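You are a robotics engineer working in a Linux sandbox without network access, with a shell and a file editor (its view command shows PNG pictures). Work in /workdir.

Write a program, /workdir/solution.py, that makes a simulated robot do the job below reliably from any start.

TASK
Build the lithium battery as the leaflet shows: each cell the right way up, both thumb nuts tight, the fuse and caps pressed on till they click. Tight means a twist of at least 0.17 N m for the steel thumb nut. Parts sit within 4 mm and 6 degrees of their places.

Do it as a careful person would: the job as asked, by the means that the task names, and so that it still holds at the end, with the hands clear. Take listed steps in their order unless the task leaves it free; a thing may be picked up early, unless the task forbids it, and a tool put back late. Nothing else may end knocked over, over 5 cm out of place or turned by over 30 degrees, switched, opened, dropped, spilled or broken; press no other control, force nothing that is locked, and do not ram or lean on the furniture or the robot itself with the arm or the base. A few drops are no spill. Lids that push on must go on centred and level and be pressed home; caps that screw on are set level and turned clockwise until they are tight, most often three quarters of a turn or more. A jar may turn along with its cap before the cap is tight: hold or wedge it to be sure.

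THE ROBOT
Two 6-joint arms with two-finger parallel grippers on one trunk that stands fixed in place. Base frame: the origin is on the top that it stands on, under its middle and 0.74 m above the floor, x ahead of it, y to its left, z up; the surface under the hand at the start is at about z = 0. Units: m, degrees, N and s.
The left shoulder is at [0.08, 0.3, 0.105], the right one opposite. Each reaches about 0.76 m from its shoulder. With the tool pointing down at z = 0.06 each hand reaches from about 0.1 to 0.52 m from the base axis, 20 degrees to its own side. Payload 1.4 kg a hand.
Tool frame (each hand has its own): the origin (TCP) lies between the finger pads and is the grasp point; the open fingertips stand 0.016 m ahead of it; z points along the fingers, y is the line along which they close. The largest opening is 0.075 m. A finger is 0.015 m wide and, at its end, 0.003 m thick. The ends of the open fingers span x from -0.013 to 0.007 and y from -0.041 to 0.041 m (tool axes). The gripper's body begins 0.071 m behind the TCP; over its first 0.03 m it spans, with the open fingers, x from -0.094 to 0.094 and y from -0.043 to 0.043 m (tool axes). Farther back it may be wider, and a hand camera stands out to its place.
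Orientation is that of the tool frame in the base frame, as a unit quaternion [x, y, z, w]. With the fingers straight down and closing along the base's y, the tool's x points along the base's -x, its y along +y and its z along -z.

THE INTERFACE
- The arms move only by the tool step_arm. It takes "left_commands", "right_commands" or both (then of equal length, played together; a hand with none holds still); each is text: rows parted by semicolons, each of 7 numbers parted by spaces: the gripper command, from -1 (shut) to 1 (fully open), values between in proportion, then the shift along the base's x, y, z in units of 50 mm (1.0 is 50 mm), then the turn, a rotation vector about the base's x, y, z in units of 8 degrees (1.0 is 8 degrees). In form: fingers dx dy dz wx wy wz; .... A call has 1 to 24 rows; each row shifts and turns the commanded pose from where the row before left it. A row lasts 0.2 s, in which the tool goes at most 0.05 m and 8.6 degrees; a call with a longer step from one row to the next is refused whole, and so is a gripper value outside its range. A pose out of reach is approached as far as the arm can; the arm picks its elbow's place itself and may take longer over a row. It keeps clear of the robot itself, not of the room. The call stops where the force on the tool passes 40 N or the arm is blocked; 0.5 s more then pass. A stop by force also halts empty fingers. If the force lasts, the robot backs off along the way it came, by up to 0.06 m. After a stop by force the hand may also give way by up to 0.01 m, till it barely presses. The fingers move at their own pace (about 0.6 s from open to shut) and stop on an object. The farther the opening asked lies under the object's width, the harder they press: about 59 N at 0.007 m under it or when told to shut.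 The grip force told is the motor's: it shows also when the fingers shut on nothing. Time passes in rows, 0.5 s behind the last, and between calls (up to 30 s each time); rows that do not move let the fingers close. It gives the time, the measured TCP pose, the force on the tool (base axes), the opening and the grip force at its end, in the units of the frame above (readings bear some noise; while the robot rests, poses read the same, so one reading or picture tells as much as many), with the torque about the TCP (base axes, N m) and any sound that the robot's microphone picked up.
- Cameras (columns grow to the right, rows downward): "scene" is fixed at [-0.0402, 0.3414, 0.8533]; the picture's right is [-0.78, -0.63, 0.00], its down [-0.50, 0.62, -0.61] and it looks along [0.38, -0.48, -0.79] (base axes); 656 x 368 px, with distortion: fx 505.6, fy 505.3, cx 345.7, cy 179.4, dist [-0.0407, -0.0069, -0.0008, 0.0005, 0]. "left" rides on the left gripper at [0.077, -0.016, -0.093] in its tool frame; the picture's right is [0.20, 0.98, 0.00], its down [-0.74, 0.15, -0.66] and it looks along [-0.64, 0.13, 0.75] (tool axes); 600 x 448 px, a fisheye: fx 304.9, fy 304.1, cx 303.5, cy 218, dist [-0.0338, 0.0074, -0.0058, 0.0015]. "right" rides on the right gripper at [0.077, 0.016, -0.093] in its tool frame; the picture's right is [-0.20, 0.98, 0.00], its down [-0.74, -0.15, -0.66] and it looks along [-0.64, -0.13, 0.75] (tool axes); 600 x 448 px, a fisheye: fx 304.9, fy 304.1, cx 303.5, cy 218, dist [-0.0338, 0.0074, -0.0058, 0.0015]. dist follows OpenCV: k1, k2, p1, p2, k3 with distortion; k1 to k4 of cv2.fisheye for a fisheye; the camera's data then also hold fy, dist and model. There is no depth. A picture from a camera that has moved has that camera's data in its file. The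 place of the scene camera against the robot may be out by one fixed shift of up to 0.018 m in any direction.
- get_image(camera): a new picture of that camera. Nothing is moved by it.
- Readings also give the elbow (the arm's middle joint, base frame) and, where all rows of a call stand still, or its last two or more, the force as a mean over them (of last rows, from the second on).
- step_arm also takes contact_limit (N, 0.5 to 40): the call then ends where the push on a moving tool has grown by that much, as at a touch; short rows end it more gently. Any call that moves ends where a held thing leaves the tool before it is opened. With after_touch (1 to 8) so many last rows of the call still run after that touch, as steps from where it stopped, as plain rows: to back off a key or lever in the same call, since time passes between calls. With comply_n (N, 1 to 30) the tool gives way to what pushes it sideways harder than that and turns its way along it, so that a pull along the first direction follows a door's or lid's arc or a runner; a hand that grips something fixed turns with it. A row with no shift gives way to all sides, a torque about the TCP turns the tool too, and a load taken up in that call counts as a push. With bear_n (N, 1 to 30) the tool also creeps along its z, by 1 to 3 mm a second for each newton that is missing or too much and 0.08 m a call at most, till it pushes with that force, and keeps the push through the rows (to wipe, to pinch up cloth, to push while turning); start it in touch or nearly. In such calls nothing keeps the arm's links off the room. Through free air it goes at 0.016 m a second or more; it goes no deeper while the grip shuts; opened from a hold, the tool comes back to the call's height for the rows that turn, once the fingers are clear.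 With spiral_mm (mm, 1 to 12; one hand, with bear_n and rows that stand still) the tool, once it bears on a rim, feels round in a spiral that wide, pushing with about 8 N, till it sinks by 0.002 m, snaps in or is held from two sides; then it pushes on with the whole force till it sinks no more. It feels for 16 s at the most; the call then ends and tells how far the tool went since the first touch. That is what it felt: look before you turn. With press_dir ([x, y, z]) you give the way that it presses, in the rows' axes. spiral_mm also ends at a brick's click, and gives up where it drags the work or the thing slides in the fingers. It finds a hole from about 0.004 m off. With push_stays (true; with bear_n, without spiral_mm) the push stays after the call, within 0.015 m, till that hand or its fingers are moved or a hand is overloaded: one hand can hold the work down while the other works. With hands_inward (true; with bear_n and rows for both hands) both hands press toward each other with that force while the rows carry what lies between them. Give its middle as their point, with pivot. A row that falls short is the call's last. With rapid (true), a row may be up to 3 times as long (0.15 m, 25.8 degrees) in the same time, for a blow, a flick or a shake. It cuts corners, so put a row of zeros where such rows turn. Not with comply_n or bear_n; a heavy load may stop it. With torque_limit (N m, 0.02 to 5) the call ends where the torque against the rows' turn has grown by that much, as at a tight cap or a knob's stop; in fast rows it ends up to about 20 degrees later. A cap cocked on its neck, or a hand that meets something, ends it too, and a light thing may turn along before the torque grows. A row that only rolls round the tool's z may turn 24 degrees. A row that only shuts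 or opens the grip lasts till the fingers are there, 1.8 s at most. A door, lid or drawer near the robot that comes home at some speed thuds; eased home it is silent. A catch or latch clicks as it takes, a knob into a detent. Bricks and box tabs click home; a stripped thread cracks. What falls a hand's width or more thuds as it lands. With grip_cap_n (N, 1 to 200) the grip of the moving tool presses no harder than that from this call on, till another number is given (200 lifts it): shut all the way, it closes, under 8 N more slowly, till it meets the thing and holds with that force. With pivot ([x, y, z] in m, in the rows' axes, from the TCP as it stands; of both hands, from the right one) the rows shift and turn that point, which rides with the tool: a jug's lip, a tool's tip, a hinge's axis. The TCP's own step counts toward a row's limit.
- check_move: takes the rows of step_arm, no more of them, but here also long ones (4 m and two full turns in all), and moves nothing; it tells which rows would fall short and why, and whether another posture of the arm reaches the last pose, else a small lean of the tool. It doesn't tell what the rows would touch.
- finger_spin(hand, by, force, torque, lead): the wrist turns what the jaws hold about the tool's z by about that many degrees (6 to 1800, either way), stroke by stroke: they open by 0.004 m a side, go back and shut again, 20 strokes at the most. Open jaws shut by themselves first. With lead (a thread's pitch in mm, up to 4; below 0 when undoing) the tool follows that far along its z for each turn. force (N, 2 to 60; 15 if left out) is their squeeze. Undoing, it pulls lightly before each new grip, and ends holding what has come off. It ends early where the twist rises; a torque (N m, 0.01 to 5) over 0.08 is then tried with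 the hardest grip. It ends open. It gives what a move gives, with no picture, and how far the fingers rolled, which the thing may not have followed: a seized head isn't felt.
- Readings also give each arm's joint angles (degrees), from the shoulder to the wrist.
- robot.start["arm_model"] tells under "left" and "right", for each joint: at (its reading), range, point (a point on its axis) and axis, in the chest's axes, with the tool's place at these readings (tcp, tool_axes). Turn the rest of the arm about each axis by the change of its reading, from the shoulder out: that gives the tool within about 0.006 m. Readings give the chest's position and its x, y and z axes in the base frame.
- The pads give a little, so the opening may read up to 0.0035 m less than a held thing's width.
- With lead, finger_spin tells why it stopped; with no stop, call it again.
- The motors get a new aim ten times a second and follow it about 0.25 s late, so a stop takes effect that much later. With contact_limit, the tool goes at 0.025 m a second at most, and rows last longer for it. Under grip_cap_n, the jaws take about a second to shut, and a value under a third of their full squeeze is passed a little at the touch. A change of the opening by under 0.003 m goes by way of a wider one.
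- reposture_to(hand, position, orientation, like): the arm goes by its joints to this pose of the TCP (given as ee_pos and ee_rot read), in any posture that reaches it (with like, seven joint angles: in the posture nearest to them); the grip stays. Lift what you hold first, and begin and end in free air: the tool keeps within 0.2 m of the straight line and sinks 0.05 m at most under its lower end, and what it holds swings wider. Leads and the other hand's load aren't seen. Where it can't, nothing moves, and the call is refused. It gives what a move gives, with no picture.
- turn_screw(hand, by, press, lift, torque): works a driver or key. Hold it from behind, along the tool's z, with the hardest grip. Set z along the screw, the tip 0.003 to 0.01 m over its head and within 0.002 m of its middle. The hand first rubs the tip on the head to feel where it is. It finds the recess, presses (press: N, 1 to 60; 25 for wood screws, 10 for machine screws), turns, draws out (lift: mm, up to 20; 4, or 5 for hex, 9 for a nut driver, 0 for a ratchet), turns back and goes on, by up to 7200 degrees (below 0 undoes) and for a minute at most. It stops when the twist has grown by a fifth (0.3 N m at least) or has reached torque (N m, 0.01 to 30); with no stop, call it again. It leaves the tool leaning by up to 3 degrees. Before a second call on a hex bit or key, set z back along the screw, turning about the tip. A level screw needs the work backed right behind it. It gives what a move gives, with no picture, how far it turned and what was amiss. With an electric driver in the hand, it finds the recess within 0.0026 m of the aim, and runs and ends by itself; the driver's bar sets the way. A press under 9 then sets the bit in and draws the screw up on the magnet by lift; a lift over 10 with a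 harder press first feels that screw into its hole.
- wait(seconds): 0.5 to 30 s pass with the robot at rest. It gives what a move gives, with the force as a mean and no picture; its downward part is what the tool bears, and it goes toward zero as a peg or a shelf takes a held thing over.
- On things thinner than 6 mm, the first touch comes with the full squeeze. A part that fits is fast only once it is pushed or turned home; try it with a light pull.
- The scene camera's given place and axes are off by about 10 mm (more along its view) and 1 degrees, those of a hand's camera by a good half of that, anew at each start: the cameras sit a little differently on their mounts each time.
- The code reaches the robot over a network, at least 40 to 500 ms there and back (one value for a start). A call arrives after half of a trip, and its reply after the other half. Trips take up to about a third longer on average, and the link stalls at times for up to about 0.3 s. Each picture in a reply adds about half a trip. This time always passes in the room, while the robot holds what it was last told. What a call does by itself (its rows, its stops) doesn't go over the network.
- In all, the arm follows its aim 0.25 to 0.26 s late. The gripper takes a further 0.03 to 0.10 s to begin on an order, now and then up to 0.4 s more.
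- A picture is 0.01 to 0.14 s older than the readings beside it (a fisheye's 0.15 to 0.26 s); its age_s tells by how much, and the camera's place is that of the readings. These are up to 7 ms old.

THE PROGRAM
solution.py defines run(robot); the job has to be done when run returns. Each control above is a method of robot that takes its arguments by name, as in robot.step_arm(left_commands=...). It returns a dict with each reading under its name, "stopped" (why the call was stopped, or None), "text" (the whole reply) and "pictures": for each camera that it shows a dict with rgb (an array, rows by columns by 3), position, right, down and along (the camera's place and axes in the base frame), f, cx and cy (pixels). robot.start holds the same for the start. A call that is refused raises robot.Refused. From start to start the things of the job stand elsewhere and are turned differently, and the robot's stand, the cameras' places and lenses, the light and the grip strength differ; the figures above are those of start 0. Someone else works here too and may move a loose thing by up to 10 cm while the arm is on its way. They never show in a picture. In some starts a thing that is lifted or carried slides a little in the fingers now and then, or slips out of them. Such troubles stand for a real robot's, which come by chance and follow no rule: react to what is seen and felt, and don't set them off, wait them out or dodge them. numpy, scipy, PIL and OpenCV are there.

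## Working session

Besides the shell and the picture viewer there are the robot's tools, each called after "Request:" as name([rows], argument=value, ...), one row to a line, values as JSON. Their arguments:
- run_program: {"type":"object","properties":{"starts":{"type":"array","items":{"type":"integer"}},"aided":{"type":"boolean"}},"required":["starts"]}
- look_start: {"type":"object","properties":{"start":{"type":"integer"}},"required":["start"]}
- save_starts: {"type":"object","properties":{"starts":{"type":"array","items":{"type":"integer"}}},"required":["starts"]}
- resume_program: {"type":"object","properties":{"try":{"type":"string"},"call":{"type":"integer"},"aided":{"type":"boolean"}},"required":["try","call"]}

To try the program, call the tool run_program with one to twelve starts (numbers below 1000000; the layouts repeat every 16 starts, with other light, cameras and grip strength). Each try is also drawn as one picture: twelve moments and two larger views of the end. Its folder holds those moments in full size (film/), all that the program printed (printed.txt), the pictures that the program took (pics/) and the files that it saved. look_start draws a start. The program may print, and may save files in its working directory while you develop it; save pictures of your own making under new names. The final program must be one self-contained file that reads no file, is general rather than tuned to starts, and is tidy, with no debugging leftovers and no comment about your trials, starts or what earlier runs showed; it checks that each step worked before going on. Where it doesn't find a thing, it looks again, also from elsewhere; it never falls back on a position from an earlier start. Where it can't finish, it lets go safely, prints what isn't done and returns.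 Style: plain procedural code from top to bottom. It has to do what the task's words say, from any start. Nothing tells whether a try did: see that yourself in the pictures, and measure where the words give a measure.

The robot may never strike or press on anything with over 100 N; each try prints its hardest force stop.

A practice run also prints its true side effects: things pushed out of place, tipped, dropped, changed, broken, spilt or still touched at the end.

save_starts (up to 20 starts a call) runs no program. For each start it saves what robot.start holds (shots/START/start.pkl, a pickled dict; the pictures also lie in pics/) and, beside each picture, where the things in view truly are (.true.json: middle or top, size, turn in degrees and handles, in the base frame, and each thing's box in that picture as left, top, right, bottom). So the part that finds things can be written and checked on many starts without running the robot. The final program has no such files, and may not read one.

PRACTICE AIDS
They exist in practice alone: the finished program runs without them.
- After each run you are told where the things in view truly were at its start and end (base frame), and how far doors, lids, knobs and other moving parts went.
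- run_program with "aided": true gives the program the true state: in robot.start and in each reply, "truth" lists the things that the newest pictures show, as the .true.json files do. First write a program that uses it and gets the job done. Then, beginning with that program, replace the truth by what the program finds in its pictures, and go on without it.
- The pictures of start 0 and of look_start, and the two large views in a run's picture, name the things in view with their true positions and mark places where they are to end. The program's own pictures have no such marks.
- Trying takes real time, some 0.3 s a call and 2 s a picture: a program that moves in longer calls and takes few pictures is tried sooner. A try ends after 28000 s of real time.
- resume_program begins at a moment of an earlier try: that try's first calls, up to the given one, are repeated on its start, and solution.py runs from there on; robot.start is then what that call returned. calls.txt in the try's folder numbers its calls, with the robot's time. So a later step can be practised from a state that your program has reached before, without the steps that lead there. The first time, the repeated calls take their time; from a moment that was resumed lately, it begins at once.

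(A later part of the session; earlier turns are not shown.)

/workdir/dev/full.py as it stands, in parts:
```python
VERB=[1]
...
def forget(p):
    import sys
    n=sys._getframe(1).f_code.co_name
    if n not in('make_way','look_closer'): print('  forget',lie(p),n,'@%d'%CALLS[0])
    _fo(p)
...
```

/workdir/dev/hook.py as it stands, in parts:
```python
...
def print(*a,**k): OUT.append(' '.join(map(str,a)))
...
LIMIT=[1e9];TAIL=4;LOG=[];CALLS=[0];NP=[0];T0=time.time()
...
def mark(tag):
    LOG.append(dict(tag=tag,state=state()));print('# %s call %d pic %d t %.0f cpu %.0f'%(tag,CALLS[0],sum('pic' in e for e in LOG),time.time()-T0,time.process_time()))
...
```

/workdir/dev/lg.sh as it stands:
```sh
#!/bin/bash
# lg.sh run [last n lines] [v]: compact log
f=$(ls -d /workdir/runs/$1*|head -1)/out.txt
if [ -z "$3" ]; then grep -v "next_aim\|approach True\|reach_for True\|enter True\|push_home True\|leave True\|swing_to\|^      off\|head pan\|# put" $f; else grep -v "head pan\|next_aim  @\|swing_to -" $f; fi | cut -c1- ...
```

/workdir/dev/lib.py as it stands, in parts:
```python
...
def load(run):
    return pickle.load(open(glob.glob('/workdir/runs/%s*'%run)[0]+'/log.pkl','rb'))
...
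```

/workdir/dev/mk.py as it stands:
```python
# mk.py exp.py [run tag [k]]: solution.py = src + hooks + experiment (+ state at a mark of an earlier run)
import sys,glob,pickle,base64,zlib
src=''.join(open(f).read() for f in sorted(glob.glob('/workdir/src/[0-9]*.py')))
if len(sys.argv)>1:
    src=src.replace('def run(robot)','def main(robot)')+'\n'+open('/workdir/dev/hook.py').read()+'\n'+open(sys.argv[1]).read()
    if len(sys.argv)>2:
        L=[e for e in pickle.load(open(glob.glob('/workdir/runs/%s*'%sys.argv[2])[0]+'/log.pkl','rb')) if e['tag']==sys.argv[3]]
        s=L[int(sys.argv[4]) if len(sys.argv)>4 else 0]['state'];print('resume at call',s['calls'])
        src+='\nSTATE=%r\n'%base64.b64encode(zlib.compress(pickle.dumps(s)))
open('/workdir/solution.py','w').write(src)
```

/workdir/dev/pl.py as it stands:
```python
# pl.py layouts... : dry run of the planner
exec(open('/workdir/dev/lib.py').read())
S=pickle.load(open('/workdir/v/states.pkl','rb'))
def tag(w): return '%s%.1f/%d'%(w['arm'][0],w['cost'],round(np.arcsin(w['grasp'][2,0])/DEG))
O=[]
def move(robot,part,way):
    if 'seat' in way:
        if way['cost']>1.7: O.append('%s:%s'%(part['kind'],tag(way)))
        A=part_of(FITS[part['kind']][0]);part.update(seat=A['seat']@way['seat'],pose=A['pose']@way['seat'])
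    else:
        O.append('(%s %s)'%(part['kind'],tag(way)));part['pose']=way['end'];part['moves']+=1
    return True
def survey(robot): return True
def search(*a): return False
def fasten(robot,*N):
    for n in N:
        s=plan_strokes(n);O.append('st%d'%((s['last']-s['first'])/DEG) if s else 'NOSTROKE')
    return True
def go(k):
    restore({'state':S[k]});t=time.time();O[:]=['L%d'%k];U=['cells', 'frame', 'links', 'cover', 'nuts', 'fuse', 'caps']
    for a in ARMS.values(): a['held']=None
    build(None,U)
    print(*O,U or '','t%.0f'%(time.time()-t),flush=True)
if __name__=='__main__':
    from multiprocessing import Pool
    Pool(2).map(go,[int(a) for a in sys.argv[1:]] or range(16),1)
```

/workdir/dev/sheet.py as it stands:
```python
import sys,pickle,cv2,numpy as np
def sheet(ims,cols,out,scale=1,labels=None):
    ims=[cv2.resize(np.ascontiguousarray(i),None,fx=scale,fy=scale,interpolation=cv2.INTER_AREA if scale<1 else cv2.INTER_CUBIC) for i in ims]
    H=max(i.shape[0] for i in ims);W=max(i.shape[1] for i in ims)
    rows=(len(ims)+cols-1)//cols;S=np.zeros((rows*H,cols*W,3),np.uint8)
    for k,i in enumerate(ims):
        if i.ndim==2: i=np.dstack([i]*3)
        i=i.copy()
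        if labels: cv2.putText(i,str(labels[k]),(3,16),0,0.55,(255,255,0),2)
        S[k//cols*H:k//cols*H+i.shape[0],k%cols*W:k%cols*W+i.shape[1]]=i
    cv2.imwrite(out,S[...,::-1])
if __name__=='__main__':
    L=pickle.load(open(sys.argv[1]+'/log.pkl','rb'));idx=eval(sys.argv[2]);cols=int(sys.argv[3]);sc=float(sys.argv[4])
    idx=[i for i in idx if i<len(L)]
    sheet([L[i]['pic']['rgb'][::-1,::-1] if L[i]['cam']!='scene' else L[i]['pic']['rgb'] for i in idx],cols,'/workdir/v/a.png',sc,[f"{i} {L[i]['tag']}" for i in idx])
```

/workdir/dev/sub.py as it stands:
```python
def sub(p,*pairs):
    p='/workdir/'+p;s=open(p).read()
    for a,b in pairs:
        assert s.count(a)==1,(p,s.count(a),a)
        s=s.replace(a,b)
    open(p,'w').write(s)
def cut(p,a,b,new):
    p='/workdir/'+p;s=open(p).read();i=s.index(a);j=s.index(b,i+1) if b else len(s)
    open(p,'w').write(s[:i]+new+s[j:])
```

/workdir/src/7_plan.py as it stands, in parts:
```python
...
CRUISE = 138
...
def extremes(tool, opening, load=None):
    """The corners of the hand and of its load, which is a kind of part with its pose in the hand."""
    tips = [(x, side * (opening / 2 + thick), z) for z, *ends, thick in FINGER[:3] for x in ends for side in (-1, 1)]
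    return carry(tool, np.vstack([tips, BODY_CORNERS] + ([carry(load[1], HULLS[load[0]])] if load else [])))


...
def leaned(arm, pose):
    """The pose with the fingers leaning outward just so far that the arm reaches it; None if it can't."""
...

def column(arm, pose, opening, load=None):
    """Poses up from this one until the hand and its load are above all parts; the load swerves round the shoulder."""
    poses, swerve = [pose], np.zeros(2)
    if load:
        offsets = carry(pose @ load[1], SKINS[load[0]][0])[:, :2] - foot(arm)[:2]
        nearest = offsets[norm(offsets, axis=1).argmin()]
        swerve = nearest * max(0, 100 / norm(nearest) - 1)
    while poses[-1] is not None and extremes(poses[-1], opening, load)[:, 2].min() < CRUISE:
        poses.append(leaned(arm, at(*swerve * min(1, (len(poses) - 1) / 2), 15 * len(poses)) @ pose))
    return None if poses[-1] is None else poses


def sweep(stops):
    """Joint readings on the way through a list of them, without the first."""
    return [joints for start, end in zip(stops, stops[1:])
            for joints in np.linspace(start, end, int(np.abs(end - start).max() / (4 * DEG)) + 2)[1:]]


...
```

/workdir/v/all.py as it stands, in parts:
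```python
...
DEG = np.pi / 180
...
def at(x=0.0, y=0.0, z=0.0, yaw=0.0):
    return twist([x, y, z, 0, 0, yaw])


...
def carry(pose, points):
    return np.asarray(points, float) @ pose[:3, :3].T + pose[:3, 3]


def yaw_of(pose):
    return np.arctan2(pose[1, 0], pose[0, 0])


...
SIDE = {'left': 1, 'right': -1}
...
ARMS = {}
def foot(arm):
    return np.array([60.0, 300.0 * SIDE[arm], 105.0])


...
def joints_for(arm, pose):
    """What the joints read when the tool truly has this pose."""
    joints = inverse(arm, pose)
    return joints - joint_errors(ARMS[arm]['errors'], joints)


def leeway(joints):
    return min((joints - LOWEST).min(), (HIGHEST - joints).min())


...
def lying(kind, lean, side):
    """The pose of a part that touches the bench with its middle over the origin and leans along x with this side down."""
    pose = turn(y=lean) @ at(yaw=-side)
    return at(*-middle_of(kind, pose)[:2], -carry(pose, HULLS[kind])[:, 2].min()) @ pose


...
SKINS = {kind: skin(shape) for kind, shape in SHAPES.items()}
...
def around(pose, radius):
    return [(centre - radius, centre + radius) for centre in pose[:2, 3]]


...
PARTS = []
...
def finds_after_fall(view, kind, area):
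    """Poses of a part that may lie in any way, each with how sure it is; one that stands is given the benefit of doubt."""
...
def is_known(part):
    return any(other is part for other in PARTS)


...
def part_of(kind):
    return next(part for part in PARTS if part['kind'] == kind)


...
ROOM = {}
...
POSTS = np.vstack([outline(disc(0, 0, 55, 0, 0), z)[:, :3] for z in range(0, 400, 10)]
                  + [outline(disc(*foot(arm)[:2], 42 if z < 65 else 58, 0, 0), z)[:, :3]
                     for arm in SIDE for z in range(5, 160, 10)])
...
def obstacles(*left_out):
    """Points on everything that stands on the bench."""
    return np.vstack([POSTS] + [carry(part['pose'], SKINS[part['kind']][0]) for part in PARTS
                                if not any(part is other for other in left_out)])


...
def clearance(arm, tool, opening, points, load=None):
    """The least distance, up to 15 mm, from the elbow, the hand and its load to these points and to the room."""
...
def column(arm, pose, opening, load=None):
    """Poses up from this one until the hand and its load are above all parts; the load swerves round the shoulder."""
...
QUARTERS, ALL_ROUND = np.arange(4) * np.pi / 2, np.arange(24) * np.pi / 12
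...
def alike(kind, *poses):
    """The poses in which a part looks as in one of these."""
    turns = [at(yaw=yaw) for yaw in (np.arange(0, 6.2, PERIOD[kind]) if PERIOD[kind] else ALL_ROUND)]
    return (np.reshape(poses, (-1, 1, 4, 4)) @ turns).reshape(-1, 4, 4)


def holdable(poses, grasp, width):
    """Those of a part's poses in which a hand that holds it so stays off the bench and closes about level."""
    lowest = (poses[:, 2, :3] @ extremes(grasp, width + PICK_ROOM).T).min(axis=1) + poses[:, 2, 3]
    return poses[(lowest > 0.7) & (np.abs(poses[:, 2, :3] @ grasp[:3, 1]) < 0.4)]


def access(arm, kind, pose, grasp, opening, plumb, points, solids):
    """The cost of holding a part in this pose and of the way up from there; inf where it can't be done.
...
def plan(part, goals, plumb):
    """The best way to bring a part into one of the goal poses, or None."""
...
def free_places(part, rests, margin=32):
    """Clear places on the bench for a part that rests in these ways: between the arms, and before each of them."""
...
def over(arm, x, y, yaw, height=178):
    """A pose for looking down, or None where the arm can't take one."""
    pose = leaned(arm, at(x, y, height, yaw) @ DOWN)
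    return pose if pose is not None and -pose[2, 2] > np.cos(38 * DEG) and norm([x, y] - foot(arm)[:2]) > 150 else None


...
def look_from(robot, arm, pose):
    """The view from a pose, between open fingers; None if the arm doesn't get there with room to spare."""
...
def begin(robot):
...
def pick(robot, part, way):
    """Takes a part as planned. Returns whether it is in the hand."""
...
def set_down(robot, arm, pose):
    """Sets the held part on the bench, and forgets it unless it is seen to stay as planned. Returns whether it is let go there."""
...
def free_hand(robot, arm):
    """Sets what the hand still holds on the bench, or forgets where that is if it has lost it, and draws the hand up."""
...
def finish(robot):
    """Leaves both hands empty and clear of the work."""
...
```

View /workdir/v/a.png

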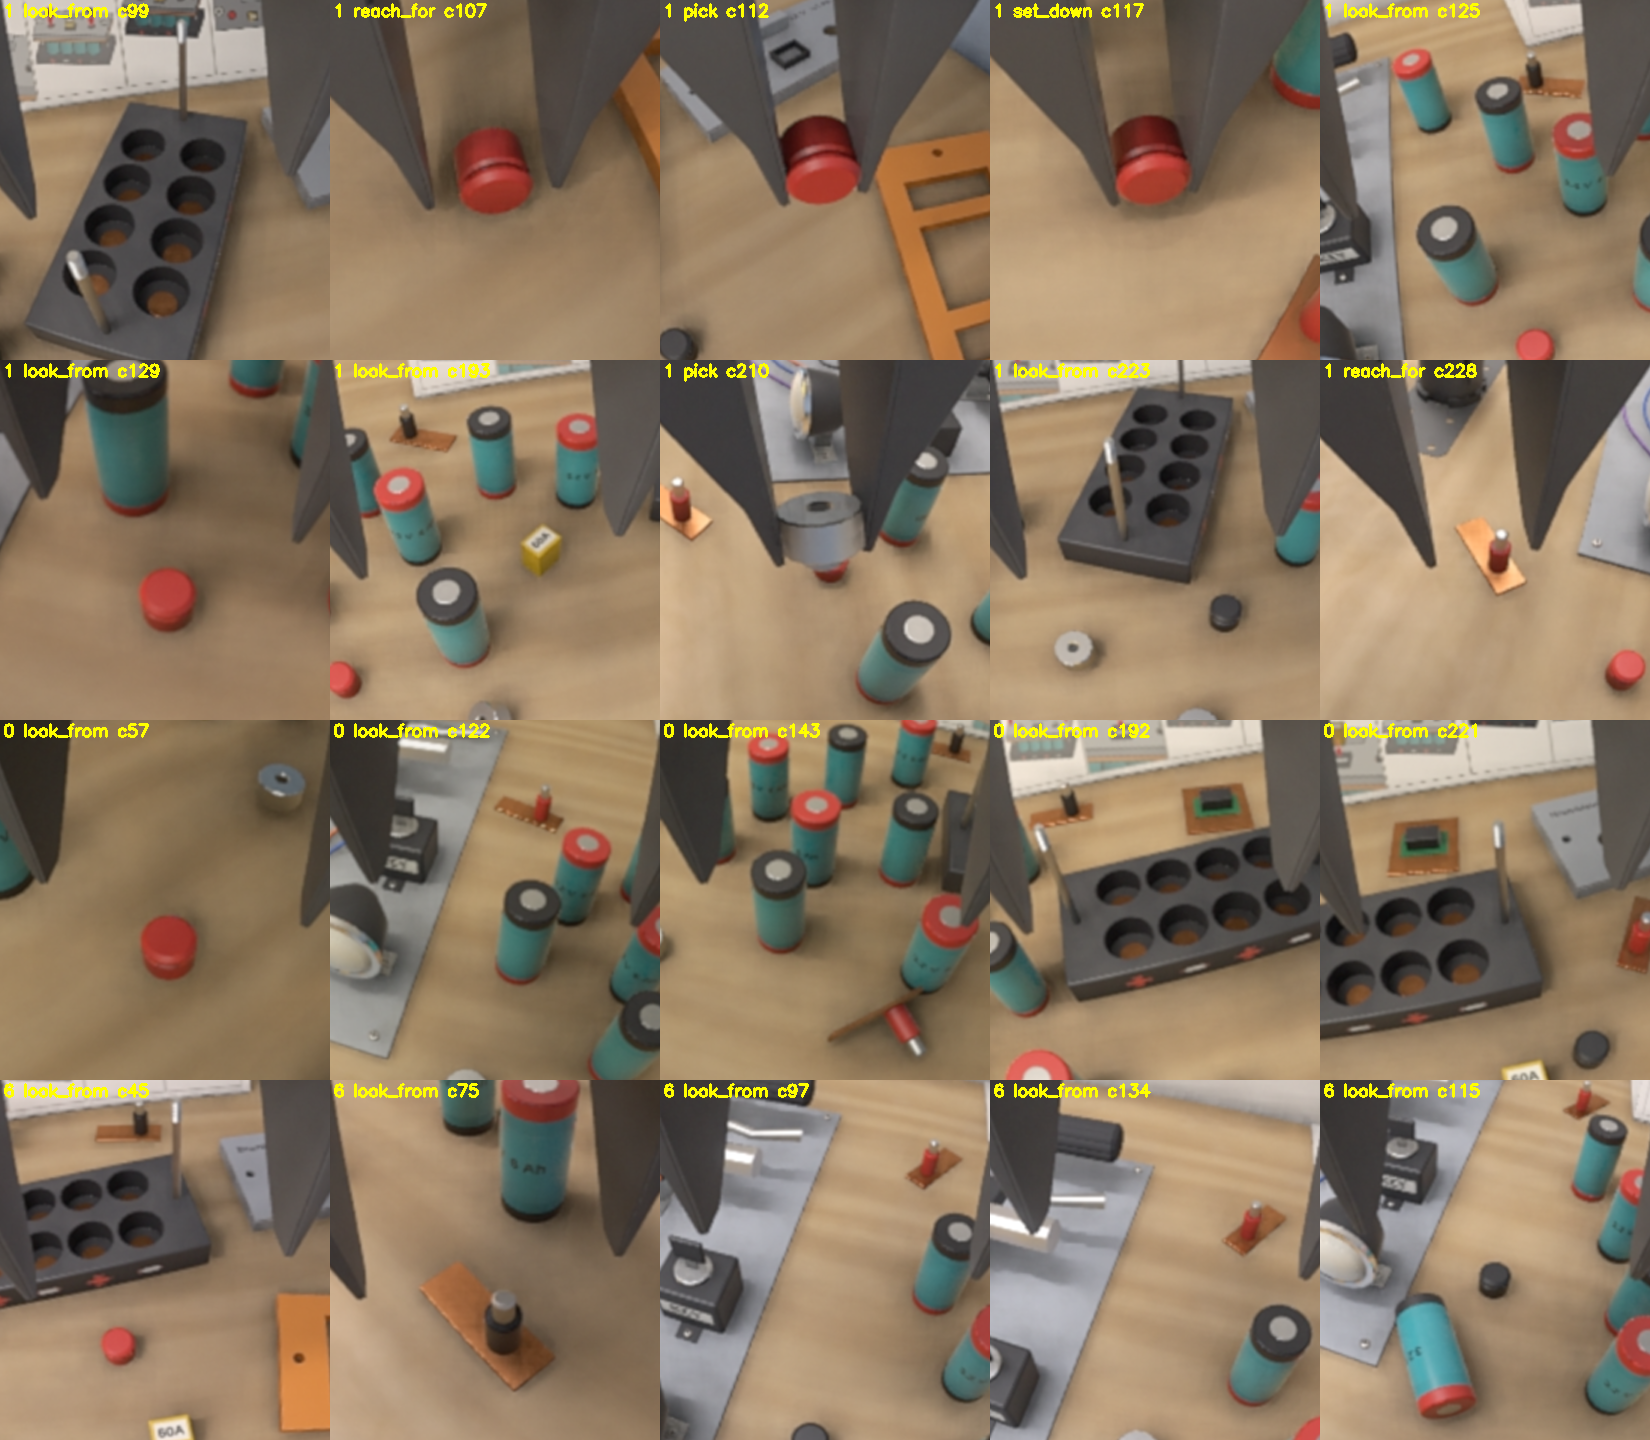

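```bash
cd /workdir; export OMP_NUM_THREADS=1; python3 - <<'E'
s=open('dev/full.py').read()
open('dev/e13.py','w').write(s+'''
def lay(robot,kind,lean,side):
    global grasps_of
    p=part_of(kind);old=grasps_of
    grasps_of=lambda k,f=False: old(k,True)
    spots=list(free_places(p,[at()],55)) or list(free_places(p,[at()]))
    way=plan(p,[s@at(yaw=y)@lying(kind,lean*DEG,side*DEG) for s in spots for y in ALL_ROUND[::2]],10)
    grasps_of=old
    if not way: print('no way',kind);return
    arm=way['arm']
    if not(pick(robot,p,way) and set_down(robot,arm,way['end'])): return
    free_hand(robot,arm);x,y=way['end'][:2,3];mark('laid '+kind)
    if is_known(p): forget(p)
    for a in SIDE:
        for yaw in (-150,-100,-50,0,50,100,150):
            pose=over(a,x,y,yaw*DEG,75)
            if pose is not None and -pose[2,2]>.97:
                v=look_from(robot,a,pose)
                if v is not None: print('view',a,yaw,[(round(np.arccos(np.clip(q[2,2],-1,1))/DEG),round(yaw_of(q)/DEG),round(np.arctan2(q[1,2],q[0,2])/DEG),round(float(c),2)) for q,c in finds_after_fall(v,kind,around(at(x,y),20))],'@%d'%CALLS[0])
    search(robot,arm,way['end'])
def dev(robot):
    VERB[0]=1;begin(robot);assert survey(robot);LIMIT[0]=700
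    y=part_of('holder')['pose'][1,3]
    for job in ((('red cap',90,0),),(('black cap',90,0),),(('fuse',90,0),))[0 if y>-200 else 1 if y>-300 else 2]: lay(robot,*job)
    finish(robot);mark('end')
''')
E
python3 dev/mk.py dev/e13.py; (python3 dev/pl.py > v/pl.txt 2>&1 &)
```

```text
(no output)
```

Request:
run_program(starts=[0,1,9])

```text
start 0: the program ran to its end; ended at 96 s after 28 calls; force stops 0; side effects: none; picture: runs/043_start0/film.png
truly, at the start (base frame, m): 
truly, at the end (base frame, m): 
no way red cap
  free_hand None @26
  free_hand None @27
# end call 28 pic 11 t 112 cpu 34

start 1: the program ran to its end; ended at 114 s after 32 calls; force stops 0; side effects: none; picture: runs/043_start1/film.png
truly, at the start (base frame, m): 
truly, at the end (base frame, m): 
no way black cap
  free_hand None @30
  free_hand None @31
# end call 32 pic 13 t 141 cpu 42

start 9: the program ran to its end; ended at 104 s after 32 calls; force stops 0; side effects: none; picture: runs/043_start9/film.png
truly, at the start (base frame, m): 
truly, at the end (base frame, m): 
no way fuse
  free_hand None @30
  free_hand None @31
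# end call 32 pic 13 t 133 cpu 39
```

```bash
cd /workdir; export OMP_NUM_THREADS=1; sed -i "s/cap',90,0/cap',68,0/g; s/'fuse',90,0/'fuse',65,0/" dev/e13.py; python3 dev/mk.py dev/e13.py
```

```text
(no output)
```

Request:
run_program(starts=[0,1,9])

```text
start 0: the program ran to its end; ended at 138 s after 49 calls; force stops 0; side effects: none; picture: runs/044_start0/film.png
truly, at the start (base frame, m): 
truly, at the end (base frame, m): 
  set_down True @45
  free_hand None @46
  free_hand None @47
# end call 49 pic 18 t 139 cpu 35

start 1: the program ran to its end; ended at 221 s after 71 calls; force stops 0; side effects: none; picture: runs/044_start1/film.png
truly, at the start (base frame, m): 
truly, at the end (base frame, m): 
  search True @68
  free_hand None @69
  free_hand None @70
# end call 71 pic 27 t 208 cpu 56

start 9: the program ran to its end; ended at 103 s after 32 calls; force stops 0; side effects: none; picture: runs/044_start9/film.png
truly, at the start (base frame, m): 
truly, at the end (base frame, m): 
no way fuse
  free_hand None @30
  free_hand None @31
# end call 32 pic 13 t 114 cpu 37
```

```bash
cd /workdir; cat v/pl.txt; for s in 0 1 9; do echo == $s; W=170 dev/lg.sh 044_start$s | grep -v "free_hand\|survey"; done
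```

```text
L1 (plus cell l1.2/0) st240 st142  t58
L0 (wide link r0.9/-8) (red link l1.0/-8) st135 st240  t62
L2 (fuse r0.8/0) (wide link r0.8/0) st232 st239  t87
L3 (plus cell l1.2/0) (frame r1.4/0) (red link l0.9/0) (cover r1.1/-16) st195 st239  t125
L4 (minus cell l1.1/0) st240 st157  t49
L5 (fuse r0.8/0) (plus cell l1.1/0) st232 st255  t74
L7 (red link l0.9/10) st240 st239  t61
L6 (minus cell l1.2/0) (frame r1.5/0) (red link l0.9/-24) st225 st232  t139
L9 (fuse r0.8/0) st232 st232  t17
L10 (black link r0.9/10) st157 st239  t28
A red link could not be put in.
L8 (fuse r0.8/0) ['links', 'cover', 'nuts', 'fuse', 'caps'] t85
L11 frame:r1.8/-24 st232 st232  t36
== 0
  pick True red cap left c0.90 tilt-30 w19.6 [ 4.9  0.2 -3.4  0.1 -0.2 -0.2] @35
  set_down False @35
  set_down True @45
# end call 49 pic 18 t 139 cpu 35
== 1
  pick True black cap right c0.90 tilt-35 w19.9 [ 0.2 -0.   0.2 -0.   0.   0. ] @41
  set_down True @51
# laid black cap call 52 pic 20 t 161 cpu 43
  forget black cap(243,-285 lean68) lay @52
view right -100 [(0, 0, 179, 0.45), (90, 122, 121, 0.57)] @55
view right -50 [(0, 0, -16, 0.47), (90, 123, 122, 0.6), (180, 105, 105, 0.4)] @57
view right 0 [(0, 0, 47, 0.41), (90, 124, 124, 0.52), (180, 150, 140, 0.36)] @59
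view right 50 [(0, 0, -64, 0.39), (90, -58, 122, 0.68)] @61
view right 100 [(90, -58, 122, 0.65), (180, -15, 35, 0.4)] @63
  adopt black cap(243,-286 lean90) @66
  adopt black cap(241,-282 lean89) @68
  search True @68
# end call 71 pic 27 t 208 cpu 56
== 9
no way fuse
# end call 32 pic 13 t 114 cpu 37
```

```bash
cd /workdir; export OMP_NUM_THREADS=1; R=044 RAW=1 CROP=240,370,120,260 python3 dev/multi.py 5 0.8 1:41,55,57,59,61,63,68 0:30,33,35; tail -5 v/pl.txt
```

```text
L9 (fuse r0.8/0) st232 st232  t17
L10 (black link r0.9/10) st157 st239  t28
A red link could not be put in.
L8 (fuse r0.8/0) ['links', 'cover', 'nuts', 'fuse', 'caps'] t85
L11 frame:r1.8/-24 st232 st232  t36
```

View /workdir/v/a.png

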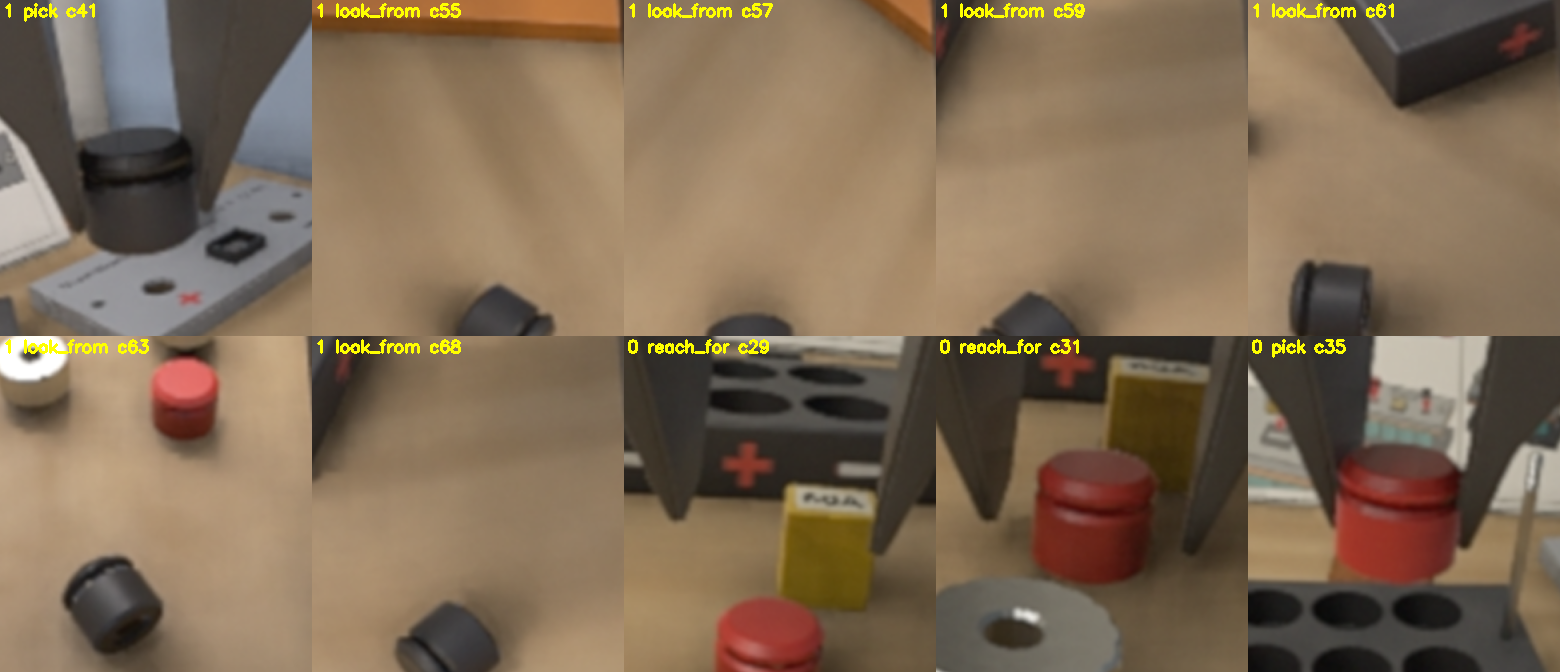

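```bash
cd /workdir; export OMP_NUM_THREADS=1; cat > dev/pl3.py <<'E'
exec(open('/workdir/dev/lib.py').read())
for k in (8,):
    S=pickle.load(open('/workdir/v/stuck%d.pkl'%k,'rb'));ARMS.update(S['ARMS']);PARTS[:]=S['PARTS'];ROOM.update(S['ROOM']);kind=S['kind'];p=part_of(kind)
    pts=obstacles(p);R=[]
    for g,w,c in grasps_of(kind):
        for arm in SIDE:
            for pose in holdable(alike(kind,p['pose']),g,w):
                t=pose@g;sl=min(leeway(joints_for(arm, at(z=h) @ t)) for h in (-3, 20)) / DEG
                if sl>3:
                    col=column(arm,t,w+13,(kind,inv(g)))
                    R.append((arm,round(np.arcsin(g[2,0])/DEG),round(sl),[round(clearance(arm,a,w+13,pts,(kind,inv(g)) if i>1 else None)) for i,a in enumerate(col or [t])],joints_for(arm,t).round(2)/DEG,access(arm,kind,pose,g,w+13,20,pts,[])))
    for r in sorted(R,key=lambda r:-r[3][0])[:12]: print(k,r)
E
python3 dev/pl3.py; tail -5 v/pl.txt
```

```text
8 ('right', 20, 20, [5], array([  6.88, -10.89, 142.67,  62.45, -13.18,  37.24]), inf)
8 ('right', 28, 19, [5], array([ 84.22,  -3.44, 142.09,  63.6 ,  14.32, -30.94]), inf)
8 ('right', 20, 20, [4], array([ 80.21, -12.03, 143.81,  62.45,  11.46, -36.67]), inf)
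8 ('right', 28, 15, [1, 13, 14, 15, 15, 15, 15, 15, 15, 15, 15], array([ 43.54,   8.59, 130.06,  67.61,  -0.57,   0.57]), inf)
8 ('right', 28, 19, [1], array([ -5.16,  -6.88, 144.39,  63.03, -18.91,  38.39]), inf)
8 ('right', 10, 22, [0], array([ 67.61, -18.91, 144.39,  60.73,   4.58, -35.52]), inf)
8 ('right', 10, 21, [0], array([ 13.75, -21.2 , 145.53,  61.31,  -8.02,  44.69]), inf)
8 ('right', 20, 20, [0], array([ 72.77,  -8.02, 140.95,  62.45,   9.17, -28.65]), inf)
8 ('right', 28, 18, [0], array([ 76.2 ,   1.15, 138.08,  64.74,  12.03, -24.64]), inf)
8 ('right', 28, 19, [0], array([  3.44,  -1.72, 140.37,  63.6 , -16.04,  31.51]), inf)
8 ('right', 28, 15, [-1, 6, 7, 10, 13, 15, 15, 15, 15, 15, 15], array([ 35.52,   8.59, 130.06,  67.61,  -4.01,   6.88]), inf)
8 ('right', 0, 23, [-2, -2, 2, 5, 5, 7, 15, 15, 15, 15, 15], array([ 59.59, -28.65, 147.25,  60.16,  -1.15, -43.54]), inf)
L10 (black link r0.9/10) st157 st239  t28
A red link could not be put in.
L8 (fuse r0.8/0) ['links', 'cover', 'nuts', 'fuse', 'caps'] t85
L11 frame:r1.8/-24 st232 st232  t36
L12 (fuse r0.8/0) frame:r1.8/-8 st240 st240  t32
```

```bash
cd /workdir; export OMP_NUM_THREADS=1; python3 - <<'E'
exec(open('/workdir/dev/sub.py').read())
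cut('src/7_plan.py','def column(','def sweep(','''def outward(arm, points, radius):
    """The level shift that brings the nearest of these points so far from the arm's foot."""
    offsets = points[:, :2] - foot(arm)[:2]
    nearest = offsets[norm(offsets, axis=1).argmin()]
    return nearest * max(0, radius / norm(nearest) - 1)


def column(arm, pose, opening, load=None):
    """Poses up from this one until the hand and its load are above all parts; close to the shoulder they swerve outward."""
    early = outward(arm, carry(pose @ load[1], SKINS[load[0]][0]), 100) if load else np.zeros(2)
    late, poses = outward(arm, pose[None, :2, 3] + early, 170), [pose]
    while poses[-1] is not None and extremes(poses[-1], opening, load)[:, 2].min() < CRUISE:
        swerve = early * min(1, (len(poses) - 1) / 2) + late * np.clip((len(poses) - 3) / 4, 0, 1)
        poses.append(leaned(arm, at(*swerve, 15 * len(poses)) @ pose))
    return None if poses[-1] is None else poses


''')
E
python3 dev/pl3.py | head -5; pkill -f dev/pl.py; python3 dev/pl.py 8 13 2 5
```

```text
8 ('right', 20, 20, [5, 5, 8, 12, 15, 15, 15, 15, 15, 15, 15], array([  6.88, -10.89, 142.67,  62.45, -13.18,  37.24]), np.float64(0.5860709840980516))
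8 ('right', 28, 19, [5, 8, 9, 12, 15, 15, 15, 15, 15, 15, 15], array([ 84.22,  -3.44, 142.09,  63.6 ,  14.32, -30.94]), np.float64(0.5358642386259173))
8 ('right', 20, 20, [4, 2, 5, 9, 15, 15, 15, 15, 15, 15, 15], array([ 80.21, -12.03, 143.81,  62.45,  11.46, -36.67]), np.float64(1.0862656046392283))
8 ('right', 28, 15, [1, 13, 14, 15, 13, 15, 15, 15, 15, 15, 15], array([ 43.54,   8.59, 130.06,  67.61,  -0.57,   0.57]), inf)
8 ('right', 28, 19, [1, 1, 3, 7, 10, 15, 15, 15, 15, 15, 15], array([ -5.16,  -6.88, 144.39,  63.03, -18.91,  38.39]), inf)
L8 (fuse r0.8/0) (red link r0.9/20) st239 st232  t28
L13 (minus cell l1.2/0) (cover r1.0/-16) st239 st165  t36
L2 (fuse r0.8/0) (wide link r0.8/0) st232 st239  t30
L5 (fuse r0.8/0) (plus cell l1.1/0) st232 st255  t30
```

```bash
cd /workdir; export OMP_NUM_THREADS=1; cp -r src dev/src_045; python3 dev/mk.py dev/full.py
```

```text
(no output)
```

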